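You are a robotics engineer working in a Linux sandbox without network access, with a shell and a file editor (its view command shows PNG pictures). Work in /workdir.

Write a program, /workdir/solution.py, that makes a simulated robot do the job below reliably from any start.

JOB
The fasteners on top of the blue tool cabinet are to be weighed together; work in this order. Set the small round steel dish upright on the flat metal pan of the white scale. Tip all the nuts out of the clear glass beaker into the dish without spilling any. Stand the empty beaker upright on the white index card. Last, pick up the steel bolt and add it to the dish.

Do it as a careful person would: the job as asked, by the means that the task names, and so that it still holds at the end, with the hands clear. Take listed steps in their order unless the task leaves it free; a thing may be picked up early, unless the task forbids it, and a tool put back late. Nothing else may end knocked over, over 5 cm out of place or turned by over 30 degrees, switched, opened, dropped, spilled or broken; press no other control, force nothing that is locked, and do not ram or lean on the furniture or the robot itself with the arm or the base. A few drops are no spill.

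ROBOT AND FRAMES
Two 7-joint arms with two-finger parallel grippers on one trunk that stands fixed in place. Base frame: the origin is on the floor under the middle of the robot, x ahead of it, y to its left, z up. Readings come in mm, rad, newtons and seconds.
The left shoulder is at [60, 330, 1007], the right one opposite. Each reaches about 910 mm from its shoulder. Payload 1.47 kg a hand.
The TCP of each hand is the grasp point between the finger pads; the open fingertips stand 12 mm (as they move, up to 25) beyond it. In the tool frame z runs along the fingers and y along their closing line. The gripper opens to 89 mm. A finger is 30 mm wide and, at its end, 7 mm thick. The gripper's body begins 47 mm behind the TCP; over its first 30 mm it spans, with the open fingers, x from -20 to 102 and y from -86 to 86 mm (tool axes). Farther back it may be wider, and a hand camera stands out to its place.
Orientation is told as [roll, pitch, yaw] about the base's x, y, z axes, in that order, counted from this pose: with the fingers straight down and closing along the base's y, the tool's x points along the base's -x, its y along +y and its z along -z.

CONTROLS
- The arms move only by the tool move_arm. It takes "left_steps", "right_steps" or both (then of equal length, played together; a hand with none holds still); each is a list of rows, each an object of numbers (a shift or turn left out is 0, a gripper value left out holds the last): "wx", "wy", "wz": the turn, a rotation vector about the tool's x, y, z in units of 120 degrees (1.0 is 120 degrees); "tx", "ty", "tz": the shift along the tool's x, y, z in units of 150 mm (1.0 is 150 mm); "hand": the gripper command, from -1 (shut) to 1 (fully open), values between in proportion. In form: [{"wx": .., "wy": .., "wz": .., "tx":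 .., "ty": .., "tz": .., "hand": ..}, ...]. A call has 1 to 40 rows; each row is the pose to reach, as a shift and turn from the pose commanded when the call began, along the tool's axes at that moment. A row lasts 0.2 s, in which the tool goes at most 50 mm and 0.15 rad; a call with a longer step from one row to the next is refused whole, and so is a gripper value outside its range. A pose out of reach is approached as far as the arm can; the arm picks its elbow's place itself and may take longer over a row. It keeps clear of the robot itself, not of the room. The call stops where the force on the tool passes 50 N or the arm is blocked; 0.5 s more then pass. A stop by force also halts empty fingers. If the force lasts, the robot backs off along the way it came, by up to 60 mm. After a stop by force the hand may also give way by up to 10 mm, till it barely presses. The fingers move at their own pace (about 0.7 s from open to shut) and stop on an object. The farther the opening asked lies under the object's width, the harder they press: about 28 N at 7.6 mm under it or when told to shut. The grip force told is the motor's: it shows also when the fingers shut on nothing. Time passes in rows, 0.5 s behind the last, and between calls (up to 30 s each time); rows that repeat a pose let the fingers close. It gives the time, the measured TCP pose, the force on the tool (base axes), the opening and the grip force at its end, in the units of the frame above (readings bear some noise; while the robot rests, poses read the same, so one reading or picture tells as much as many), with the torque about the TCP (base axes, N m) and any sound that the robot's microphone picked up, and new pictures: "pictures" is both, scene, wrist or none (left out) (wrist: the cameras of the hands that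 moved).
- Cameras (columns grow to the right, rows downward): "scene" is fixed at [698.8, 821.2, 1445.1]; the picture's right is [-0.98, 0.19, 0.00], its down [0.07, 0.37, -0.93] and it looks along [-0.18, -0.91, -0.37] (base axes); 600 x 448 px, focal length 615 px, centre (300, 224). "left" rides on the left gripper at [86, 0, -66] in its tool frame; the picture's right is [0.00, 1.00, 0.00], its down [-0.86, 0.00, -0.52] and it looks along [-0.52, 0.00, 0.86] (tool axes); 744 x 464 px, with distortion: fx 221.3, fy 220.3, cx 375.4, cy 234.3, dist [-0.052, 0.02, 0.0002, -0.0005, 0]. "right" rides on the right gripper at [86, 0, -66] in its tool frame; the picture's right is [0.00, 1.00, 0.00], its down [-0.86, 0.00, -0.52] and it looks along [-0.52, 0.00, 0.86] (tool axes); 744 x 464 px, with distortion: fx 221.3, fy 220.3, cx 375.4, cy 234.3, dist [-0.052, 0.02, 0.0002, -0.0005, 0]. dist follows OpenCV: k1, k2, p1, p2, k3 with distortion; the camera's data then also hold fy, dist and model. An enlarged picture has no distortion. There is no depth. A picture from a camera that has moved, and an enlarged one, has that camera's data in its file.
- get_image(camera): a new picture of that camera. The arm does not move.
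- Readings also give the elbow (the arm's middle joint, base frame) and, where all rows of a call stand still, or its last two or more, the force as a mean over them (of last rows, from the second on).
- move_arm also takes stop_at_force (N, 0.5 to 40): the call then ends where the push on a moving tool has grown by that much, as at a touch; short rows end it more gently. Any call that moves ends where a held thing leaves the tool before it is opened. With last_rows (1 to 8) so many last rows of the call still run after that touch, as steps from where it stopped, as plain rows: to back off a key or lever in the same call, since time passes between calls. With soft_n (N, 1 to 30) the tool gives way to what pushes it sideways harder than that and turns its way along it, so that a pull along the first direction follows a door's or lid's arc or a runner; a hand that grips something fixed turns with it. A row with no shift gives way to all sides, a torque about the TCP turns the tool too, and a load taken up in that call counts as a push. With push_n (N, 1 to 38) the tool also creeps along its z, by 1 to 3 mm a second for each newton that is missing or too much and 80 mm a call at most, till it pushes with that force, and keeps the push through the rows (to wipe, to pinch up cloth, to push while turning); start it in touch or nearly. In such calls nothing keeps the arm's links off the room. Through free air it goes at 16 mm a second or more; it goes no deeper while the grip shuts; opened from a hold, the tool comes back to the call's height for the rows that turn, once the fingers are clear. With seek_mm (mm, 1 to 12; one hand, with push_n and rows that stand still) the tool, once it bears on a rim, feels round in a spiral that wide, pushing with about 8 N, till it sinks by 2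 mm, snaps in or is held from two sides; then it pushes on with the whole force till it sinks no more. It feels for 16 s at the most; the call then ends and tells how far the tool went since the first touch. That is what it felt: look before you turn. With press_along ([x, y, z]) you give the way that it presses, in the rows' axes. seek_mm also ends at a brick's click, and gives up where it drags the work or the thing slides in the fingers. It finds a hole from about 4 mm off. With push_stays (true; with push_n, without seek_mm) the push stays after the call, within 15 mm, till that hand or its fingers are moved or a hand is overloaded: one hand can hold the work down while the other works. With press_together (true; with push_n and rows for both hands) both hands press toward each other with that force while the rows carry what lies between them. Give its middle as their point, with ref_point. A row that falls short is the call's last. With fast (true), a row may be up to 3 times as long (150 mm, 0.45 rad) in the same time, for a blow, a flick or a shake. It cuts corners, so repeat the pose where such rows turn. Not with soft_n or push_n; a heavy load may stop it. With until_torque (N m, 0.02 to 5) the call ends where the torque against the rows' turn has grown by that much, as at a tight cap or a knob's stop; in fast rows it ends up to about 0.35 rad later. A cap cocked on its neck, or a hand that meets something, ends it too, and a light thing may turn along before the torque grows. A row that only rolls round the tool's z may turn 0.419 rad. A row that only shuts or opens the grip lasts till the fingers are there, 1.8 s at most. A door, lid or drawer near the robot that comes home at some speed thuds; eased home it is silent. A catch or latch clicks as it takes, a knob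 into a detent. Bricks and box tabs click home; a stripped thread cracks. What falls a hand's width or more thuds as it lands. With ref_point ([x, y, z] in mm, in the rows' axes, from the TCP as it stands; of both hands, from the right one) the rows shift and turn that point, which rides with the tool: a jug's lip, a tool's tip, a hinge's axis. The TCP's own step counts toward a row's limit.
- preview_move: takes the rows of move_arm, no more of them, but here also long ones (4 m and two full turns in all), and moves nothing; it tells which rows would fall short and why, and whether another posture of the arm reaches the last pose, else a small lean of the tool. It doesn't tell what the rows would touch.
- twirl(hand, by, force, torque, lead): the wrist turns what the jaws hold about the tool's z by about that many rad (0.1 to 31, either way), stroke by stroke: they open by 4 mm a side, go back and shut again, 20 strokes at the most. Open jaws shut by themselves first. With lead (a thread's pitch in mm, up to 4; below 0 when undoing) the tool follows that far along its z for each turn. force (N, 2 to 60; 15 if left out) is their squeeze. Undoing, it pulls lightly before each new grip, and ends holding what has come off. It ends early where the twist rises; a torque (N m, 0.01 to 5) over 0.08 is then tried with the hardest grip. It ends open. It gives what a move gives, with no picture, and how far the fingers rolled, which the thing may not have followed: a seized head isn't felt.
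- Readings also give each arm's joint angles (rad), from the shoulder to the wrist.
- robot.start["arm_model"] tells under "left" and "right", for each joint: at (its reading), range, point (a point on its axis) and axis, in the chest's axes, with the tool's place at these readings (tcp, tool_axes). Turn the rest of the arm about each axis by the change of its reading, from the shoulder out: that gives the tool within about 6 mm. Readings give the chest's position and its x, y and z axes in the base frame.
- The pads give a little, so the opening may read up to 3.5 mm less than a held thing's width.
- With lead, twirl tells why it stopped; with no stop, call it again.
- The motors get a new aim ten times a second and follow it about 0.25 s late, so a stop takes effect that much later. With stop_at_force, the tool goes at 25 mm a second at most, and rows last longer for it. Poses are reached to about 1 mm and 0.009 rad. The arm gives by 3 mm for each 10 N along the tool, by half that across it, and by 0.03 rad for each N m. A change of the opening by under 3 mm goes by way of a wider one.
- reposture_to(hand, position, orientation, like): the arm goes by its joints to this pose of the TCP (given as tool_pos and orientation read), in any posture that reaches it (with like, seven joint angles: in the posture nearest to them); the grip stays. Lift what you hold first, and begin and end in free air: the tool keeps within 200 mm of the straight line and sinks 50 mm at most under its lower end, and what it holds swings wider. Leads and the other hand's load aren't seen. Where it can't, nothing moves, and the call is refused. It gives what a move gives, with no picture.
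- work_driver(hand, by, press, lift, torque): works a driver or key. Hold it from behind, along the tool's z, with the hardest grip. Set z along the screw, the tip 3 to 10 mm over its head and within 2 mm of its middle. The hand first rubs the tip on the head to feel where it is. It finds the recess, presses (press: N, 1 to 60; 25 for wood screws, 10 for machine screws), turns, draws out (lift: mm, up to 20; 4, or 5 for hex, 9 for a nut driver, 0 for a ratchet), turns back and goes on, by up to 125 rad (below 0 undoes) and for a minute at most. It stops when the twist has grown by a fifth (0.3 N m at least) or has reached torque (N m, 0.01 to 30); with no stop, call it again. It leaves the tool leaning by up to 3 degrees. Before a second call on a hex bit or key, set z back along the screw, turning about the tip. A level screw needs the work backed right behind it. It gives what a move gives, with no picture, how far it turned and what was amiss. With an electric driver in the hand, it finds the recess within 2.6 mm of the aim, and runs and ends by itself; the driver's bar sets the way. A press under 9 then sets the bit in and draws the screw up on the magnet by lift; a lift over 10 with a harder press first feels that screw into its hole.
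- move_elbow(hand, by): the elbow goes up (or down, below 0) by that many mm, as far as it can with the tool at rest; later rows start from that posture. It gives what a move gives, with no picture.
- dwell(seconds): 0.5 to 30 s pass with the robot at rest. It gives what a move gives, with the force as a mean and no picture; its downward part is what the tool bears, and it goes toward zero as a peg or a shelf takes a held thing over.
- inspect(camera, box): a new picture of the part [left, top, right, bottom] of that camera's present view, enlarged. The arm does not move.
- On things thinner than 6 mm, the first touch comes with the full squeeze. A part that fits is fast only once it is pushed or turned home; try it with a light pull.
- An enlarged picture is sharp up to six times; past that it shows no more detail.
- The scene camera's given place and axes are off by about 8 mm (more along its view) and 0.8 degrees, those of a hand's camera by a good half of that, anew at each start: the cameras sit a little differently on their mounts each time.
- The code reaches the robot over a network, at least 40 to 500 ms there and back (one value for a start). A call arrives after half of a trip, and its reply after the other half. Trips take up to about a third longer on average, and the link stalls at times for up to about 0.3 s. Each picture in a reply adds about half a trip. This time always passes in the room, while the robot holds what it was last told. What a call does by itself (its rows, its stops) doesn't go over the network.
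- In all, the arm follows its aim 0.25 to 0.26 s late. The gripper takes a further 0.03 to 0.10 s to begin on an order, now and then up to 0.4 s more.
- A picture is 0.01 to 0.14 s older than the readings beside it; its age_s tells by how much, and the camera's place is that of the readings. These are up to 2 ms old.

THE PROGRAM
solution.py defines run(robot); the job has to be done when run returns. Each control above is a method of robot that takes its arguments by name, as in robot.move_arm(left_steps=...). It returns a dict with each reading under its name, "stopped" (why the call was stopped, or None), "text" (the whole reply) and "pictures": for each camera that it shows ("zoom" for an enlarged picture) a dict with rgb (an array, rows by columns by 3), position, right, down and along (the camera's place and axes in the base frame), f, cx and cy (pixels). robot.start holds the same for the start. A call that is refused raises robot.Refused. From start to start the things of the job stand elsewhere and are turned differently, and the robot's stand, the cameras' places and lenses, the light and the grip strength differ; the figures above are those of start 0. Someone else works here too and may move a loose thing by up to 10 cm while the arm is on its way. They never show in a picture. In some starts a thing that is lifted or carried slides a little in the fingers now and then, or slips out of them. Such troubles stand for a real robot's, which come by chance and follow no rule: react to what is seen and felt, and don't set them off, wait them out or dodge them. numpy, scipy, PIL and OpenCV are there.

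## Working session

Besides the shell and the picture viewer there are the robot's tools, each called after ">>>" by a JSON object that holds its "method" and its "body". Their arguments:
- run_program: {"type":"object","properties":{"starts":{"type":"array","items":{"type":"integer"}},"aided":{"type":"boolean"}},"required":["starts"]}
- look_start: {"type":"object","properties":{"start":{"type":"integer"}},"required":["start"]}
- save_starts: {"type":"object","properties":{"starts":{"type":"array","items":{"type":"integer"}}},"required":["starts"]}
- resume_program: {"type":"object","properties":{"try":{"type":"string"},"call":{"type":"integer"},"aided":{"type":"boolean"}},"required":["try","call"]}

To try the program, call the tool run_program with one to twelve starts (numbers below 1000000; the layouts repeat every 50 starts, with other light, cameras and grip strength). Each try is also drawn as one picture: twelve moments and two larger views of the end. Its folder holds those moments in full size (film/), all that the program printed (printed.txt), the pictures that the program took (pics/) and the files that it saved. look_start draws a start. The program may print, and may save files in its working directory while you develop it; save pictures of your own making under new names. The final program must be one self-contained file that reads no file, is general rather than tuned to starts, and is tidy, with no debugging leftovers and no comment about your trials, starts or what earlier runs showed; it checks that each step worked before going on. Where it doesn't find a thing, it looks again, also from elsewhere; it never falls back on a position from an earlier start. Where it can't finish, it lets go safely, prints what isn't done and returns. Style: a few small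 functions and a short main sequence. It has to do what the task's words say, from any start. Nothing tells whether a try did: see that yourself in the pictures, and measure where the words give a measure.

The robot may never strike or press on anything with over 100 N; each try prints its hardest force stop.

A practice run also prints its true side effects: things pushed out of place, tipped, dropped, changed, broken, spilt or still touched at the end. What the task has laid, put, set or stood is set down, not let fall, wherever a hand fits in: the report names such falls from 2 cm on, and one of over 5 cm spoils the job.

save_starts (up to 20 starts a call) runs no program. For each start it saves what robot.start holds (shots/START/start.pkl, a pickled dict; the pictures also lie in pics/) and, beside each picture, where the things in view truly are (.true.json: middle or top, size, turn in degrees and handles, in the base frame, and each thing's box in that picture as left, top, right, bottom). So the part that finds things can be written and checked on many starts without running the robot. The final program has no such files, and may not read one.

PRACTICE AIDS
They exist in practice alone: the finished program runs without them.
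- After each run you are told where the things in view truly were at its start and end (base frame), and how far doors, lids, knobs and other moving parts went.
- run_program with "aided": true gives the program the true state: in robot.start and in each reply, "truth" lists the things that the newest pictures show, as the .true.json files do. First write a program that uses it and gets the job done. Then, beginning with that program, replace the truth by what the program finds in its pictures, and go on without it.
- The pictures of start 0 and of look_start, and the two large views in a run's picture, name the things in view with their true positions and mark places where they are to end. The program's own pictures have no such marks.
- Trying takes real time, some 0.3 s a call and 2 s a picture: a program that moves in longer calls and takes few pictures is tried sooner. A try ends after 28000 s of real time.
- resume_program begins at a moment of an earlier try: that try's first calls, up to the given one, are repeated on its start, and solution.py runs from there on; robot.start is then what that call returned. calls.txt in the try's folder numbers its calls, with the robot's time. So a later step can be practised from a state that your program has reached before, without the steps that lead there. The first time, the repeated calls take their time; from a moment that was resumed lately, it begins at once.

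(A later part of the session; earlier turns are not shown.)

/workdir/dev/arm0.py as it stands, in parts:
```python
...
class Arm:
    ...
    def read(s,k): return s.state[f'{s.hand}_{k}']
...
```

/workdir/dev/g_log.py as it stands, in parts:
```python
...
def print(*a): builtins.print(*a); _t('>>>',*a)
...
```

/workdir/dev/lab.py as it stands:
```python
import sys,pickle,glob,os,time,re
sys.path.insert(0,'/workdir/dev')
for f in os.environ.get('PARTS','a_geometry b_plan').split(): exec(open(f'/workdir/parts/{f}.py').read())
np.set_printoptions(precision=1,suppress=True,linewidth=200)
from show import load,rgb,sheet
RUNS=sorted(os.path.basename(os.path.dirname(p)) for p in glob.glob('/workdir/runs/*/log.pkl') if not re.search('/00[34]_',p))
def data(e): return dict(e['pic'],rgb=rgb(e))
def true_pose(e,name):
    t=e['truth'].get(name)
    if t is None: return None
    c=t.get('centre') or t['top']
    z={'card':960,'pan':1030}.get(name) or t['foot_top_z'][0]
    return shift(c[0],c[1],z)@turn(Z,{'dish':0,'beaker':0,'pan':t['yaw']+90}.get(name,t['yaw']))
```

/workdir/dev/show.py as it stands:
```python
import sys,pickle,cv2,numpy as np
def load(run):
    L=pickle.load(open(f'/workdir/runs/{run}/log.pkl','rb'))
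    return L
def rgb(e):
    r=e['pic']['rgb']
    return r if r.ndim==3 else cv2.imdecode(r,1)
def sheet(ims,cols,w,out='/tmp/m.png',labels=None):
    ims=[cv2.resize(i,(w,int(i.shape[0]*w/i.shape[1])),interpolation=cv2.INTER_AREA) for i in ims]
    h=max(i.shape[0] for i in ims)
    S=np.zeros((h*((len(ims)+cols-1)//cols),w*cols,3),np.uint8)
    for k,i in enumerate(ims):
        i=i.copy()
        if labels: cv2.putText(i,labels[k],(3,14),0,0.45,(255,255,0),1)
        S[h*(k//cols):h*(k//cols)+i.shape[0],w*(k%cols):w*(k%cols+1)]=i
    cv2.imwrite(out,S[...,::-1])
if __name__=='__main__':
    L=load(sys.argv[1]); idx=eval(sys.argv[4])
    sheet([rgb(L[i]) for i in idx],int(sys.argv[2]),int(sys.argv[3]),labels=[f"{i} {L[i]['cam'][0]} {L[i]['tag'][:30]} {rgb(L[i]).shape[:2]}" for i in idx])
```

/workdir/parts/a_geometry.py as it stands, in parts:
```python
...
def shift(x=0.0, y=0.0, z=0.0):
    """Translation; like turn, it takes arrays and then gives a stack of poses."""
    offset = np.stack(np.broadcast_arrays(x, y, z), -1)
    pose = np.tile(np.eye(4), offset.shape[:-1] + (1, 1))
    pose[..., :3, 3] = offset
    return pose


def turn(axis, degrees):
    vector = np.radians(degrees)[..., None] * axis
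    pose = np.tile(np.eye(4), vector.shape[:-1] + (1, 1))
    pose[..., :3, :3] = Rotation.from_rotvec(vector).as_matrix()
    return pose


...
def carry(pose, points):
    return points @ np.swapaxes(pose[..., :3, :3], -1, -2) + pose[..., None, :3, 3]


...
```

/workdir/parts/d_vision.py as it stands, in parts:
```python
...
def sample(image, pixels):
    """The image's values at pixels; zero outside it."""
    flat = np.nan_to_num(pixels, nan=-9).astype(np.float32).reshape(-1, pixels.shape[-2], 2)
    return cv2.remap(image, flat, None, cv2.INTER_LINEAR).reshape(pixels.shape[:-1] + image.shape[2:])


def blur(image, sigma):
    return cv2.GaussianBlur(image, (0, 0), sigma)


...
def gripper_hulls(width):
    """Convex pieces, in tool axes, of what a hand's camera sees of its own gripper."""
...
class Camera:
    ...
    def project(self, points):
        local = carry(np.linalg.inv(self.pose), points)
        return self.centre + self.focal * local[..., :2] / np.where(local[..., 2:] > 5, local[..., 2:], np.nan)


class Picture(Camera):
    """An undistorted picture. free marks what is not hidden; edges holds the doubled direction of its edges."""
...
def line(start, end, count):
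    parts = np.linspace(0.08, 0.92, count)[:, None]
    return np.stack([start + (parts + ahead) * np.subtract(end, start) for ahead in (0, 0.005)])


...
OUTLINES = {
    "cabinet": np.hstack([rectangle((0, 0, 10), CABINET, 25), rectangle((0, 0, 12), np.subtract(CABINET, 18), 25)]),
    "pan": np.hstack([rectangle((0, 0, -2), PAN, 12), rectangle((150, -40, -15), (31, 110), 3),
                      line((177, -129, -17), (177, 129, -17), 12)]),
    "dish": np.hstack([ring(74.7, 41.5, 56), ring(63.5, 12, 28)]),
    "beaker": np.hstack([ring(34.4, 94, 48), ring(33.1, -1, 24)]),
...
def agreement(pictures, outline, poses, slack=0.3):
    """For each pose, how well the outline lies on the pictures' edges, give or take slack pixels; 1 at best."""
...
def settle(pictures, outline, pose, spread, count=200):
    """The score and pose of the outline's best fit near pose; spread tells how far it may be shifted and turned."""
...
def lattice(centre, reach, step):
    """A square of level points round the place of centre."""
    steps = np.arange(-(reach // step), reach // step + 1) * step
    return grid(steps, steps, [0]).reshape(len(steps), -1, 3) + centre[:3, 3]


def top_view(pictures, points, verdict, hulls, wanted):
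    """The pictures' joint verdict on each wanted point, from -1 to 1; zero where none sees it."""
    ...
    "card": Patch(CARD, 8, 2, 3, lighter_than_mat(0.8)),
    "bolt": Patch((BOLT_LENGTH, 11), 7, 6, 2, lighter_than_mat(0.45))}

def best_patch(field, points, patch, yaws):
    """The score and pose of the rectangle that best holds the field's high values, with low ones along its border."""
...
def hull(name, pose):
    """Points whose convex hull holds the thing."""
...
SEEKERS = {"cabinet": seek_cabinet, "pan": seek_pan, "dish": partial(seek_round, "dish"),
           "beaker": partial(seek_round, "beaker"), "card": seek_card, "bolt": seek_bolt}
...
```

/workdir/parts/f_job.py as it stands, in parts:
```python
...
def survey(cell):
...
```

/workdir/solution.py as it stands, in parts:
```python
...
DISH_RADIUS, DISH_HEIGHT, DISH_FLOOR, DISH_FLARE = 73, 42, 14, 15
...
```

```bash
cd /workdir && cat > /tmp/t22.py <<'EOF'
import os; os.environ['PARTS']='a_geometry b_plan d_vision'
exec(open('/workdir/dev/lab.py').read())
SV=pickle.load(open('/workdir/dev/survey.pkl','rb'))
ims=[];lab=[]
SH=np.hstack([line((-24,s,9),(24,s,9),10) for s in (-5,5)])
def unlike(by):
    def verdict(light,free):
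        g=light.mean(-1); 
        bg=cv2.medianBlur(np.uint8(g*40),21)/np.float32(40)
        return (blur(np.abs(g-bg),1)-by)/by
    return verdict
for run in RUNS:
    L=load(run); W,C=SV[run]; out=run
    last=len(L)-1
    neg=[i for i,e in enumerate(L) if e['tag']=='pour_nuts/look'][-1]
    for i in (neg,last-1,last):
        e=L[i]; p=Picture(data(e),C[e['cam']],[carry(e['tool'],h) for h in gripper_hulls(e['w'])])
        dish=true_pose(L[last],'dish'); floor=dish@shift(z=DISH_FLOOR); b=L[last]['truth']['bolt']
        pts=lattice(floor,45,1.5).reshape(-1,3); pts=pts[np.hypot(*(pts-floor[:3,3])[:,:2].T)<45]
        poses=(shift(*pts.T)[:,None]@turn(Z,np.arange(0,180,6))[None]).reshape(-1,4,4)
        sc=np.concatenate([agreement([p],SH,q,1) for q in np.array_split(poses,5)]); P=poses[sc.argmax()]
        out+=' | o %.2f e%.0f'%(sc.max(),np.hypot(*(P[:2,3]-b['centre'][:2])))
        patch=Patch((58,11),7,9,2,unlike(0.12)); points=lattice(floor@shift(z=9),90,2)
        field=top_view([p],points,patch.verdict,(),np.hypot(*np.moveaxis((points-floor[:3,3])[...,:2],-1,0))<60)
        s,P=best_patch(field,points,patch,np.arange(0,180,6))
        out+=' p %.2f e%.0f'%(s,np.hypot(*(P[:2,3]-b['centre'][:2])))
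        ims.append(sample(p.rgb,p.project(lattice(floor@shift(z=9),80,1)))); lab.append(f'{run[4:]} {i}')
    print(out,flush=True)
sheet(ims,9,200,labels=lab)
EOF
OMP_NUM_THREADS=1 python3 /tmp/t22.py
```

```text
005_start0 | o 0.54 e37 p 0.29 e52 | o 0.97 e3 p 0.36 e3 | o 0.93 e3 p 0.42 e2
005_start2 | o 0.48 e44 p 0.31 e13 | o 0.71 e1 p 0.35 e22 | o 0.70 e0 p 0.36 e9
005_start7 | o 0.54 e43 p 0.33 e48 | o 0.91 e3 p 0.33 e13 | o 0.89 e2 p 0.39 e12
006_start10 | o 0.38 e42 p 0.29 e42 | o 0.91 e6 p 0.39 e10 | o 0.91 e3 p 0.45 e5
006_start11 | o 0.38 e41 p 0.33 e52 | o 0.77 e7 p 0.33 e36 | o 0.75 e6 p 0.33 e4
006_start3 | o 0.50 e46 p 0.33 e18 | o 0.73 e14 p 0.36 e55 | o 0.75 e12 p 0.36 e16
006_start4 | o 0.41 e23 p 0.29 e54 | o 0.82 e11 p 0.29 e31 | o 0.84 e7 p 0.30 e16
006_start5 | o 0.40 e43 p 0.28 e52 | o 0.93 e2 p 0.37 e46 | o 0.94 e4 p 0.47 e6
006_start6 | o 0.41 e42 p 0.28 e53 | o 0.94 e4 p 0.36 e6 | o 0.94 e4 p 0.42 e2
006_start8 | o 0.48 e42 p 0.29 e52 | o 0.89 e7 p 0.41 e4 | o 0.95 e4 p 0.40 e3
006_start9 | o 0.41 e34 p 0.30 e42 | o 0.82 e8 p 0.32 e44 | o 0.85 e2 p 0.46 e7
```

View /tmp/m.png

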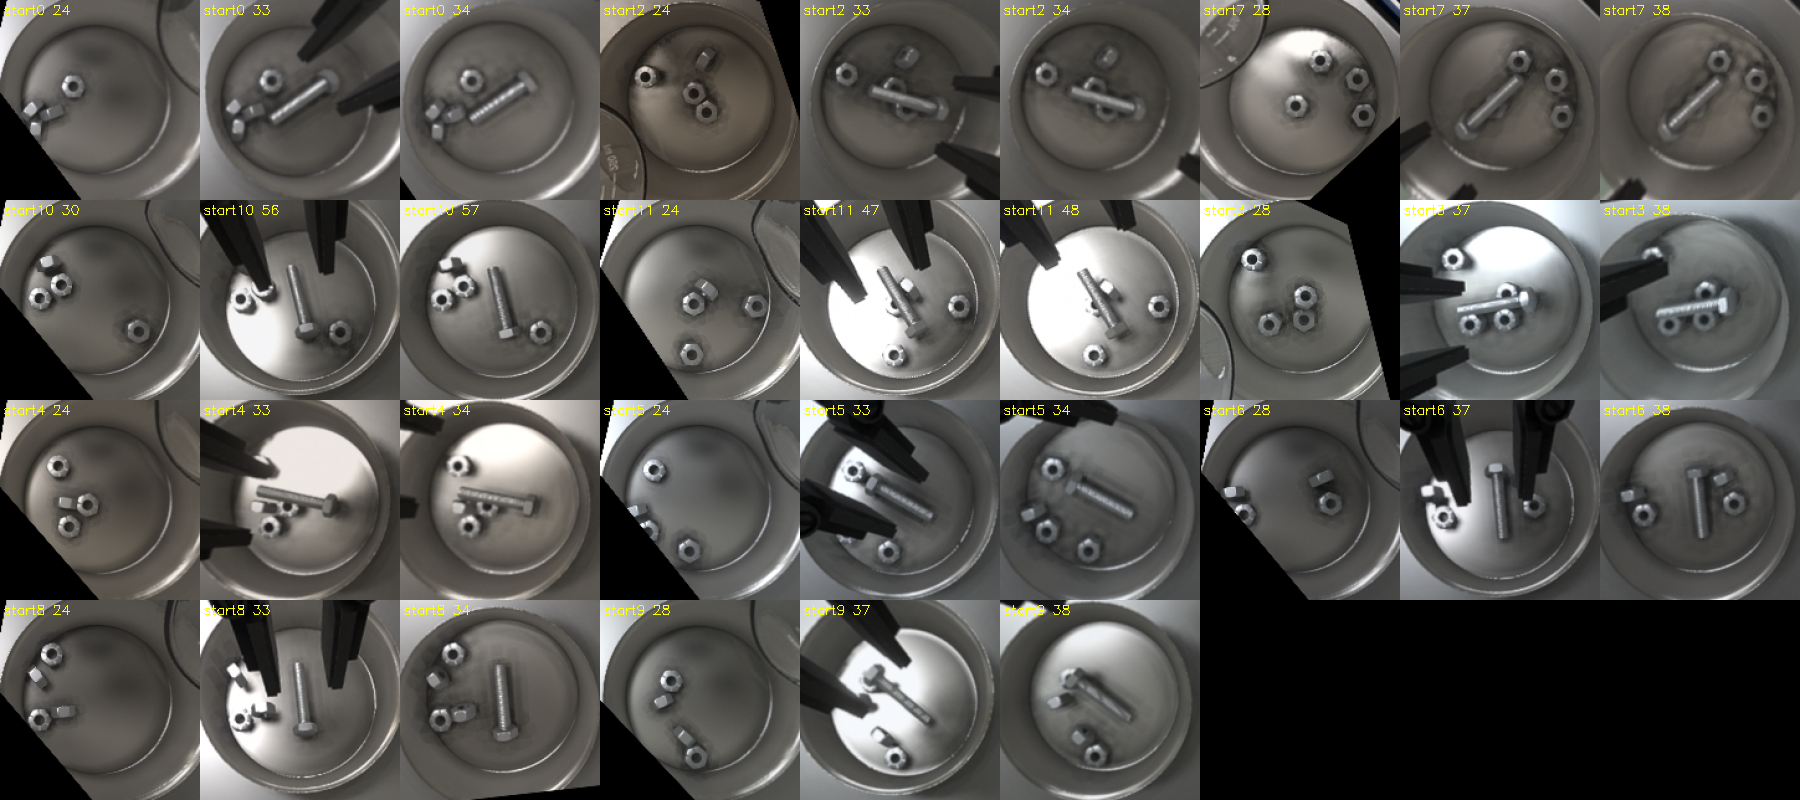

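```bash
cd /workdir && sed -i 's/Patch((BOLT_LENGTH, 11), 7, 6, 2,/Patch((BOLT_LENGTH, 11), 7, 12, 2,/' parts/d_vision.py && cat > /tmp/t23.py <<'EOF'
import os; os.environ['PARTS']='a_geometry b_plan d_vision'
exec(open('/workdir/dev/lab.py').read())
SV=pickle.load(open('/workdir/dev/survey.pkl','rb'))
ims=[];lab=[]
for run in RUNS:
    L=load(run); W,C=SV[run]; out=run
    for i,e in enumerate(L):
        if not e['tag'].endswith('check/look') or 'pick_up' in e['tag']: continue
        n=e['finds'][0]['name']
        if n not in('pan','card'): continue
        hid=[carry(e['tool'],h) for h in gripper_hulls(e['w'])]
        if n=='pan': hid.append(hull('dish',true_pose(e,'dish')))
        p=Picture(data(e),C[e['cam']],hid)
        sc,P=settle([p],OUTLINES[n],W[n],(2,2,0,0,0,1),100)
        worst=max(settle([p],OUTLINES[n],W[n]@turn(Z,a)@shift(d)@turn(Z,-a),(2,2,0,0,0,1),100)[0] for a in range(0,360,90) for d in (30,70))
        wide=SEEKERS[n]([p],W,W[n],130)
        out+=' | %s %.2f e%.0f (off %.2f) wide %.2f e%.0f'%(n,sc,np.hypot(*(P-true_pose(e,n))[:2,3]),worst,wide[0],np.hypot(*(wide[1]-true_pose(e,n))[:2,3]))
        im=p.rgb.copy()
        for q in p.project(carry(P,OUTLINES[n][0])):
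            if np.isfinite(q).all() and abs(q).max()<9999: cv2.circle(im,(int(q[0]),int(q[1])),3,(255,0,0),-1)
        ims.append(im); lab.append(f'{run[4:]} {n} {sc:.2f}')
    print(out,flush=True)
sheet(ims[:18],6,320,labels=lab)
EOF
OMP_NUM_THREADS=1 python3 /tmp/t23.py
```

```text
005_start0 | pan 0.93 e1 (off 0.55) wide 0.94 e2 | card 0.60 e1 (off 0.50) wide 0.59 e15 | card 0.91 e2 (off 0.51) wide 0.91 e2
005_start2 | pan 0.90 e3 (off 0.54) wide 0.82 e3 | card 0.89 e1 (off 0.46) wide 0.89 e1 | card 0.66 e1 (off 0.59) wide 0.65 e2
005_start7 | pan 0.45 e4 (off 0.41) wide 0.45 e25 | card 0.93 e1 (off 0.49) wide 0.93 e1 | card 0.83 e1 (off 0.52) wide 0.84 e1
006_start10 | pan 0.55 e1 (off 0.45) wide 0.57 e2 | card 0.92 e1 (off 0.49) wide 0.91 e1 | card 0.64 e1 (off 0.50) wide 0.35 e41
006_start11 | pan 0.54 e1 (off 0.58) wide 0.43 e93 | card 0.91 e2 (off 0.61) wide 0.90 e2 | card 0.59 e0 (off 0.74) wide 0.54 e4
006_start3 | pan 0.96 e2 (off 0.64) wide 0.96 e2 | card 0.93 e2 (off 0.56) wide 0.93 e2 | card 0.77 e2 (off 0.52) wide 0.51 e24
006_start4 | pan 0.78 e1 (off 0.54) wide 0.68 e5 | card 0.94 e2 (off 0.58) wide 0.94 e2 | card 0.71 e0 (off 0.48) wide 0.71 e1
006_start5 | pan 0.61 e1 (off 0.42) wide 0.63 e2 | card 0.97 e2 (off 0.64) wide 0.97 e2 | card 0.84 e1 (off 0.50) wide 0.42 e40
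006_start6 | pan 0.81 e2 (off 0.56) wide 0.82 e2 | card 0.92 e2 (off 0.51) wide 0.92 e2 | card 0.73 e1 (off 0.62) wide 0.73 e1
006_start8 | pan 0.90 e1 (off 0.63) wide 0.29 e63 | card 0.90 e2 (off 0.49) wide 0.89 e2 | card 0.43 e1 (off 0.47) wide 0.44 e27
006_start9 | pan 0.95 e3 (off 0.60) wide 0.55 e37 | card 0.89 e1 (off 0.59) wide 0.90 e1 | card 0.44 e2 (off 0.43) wide 0.20 e47
```

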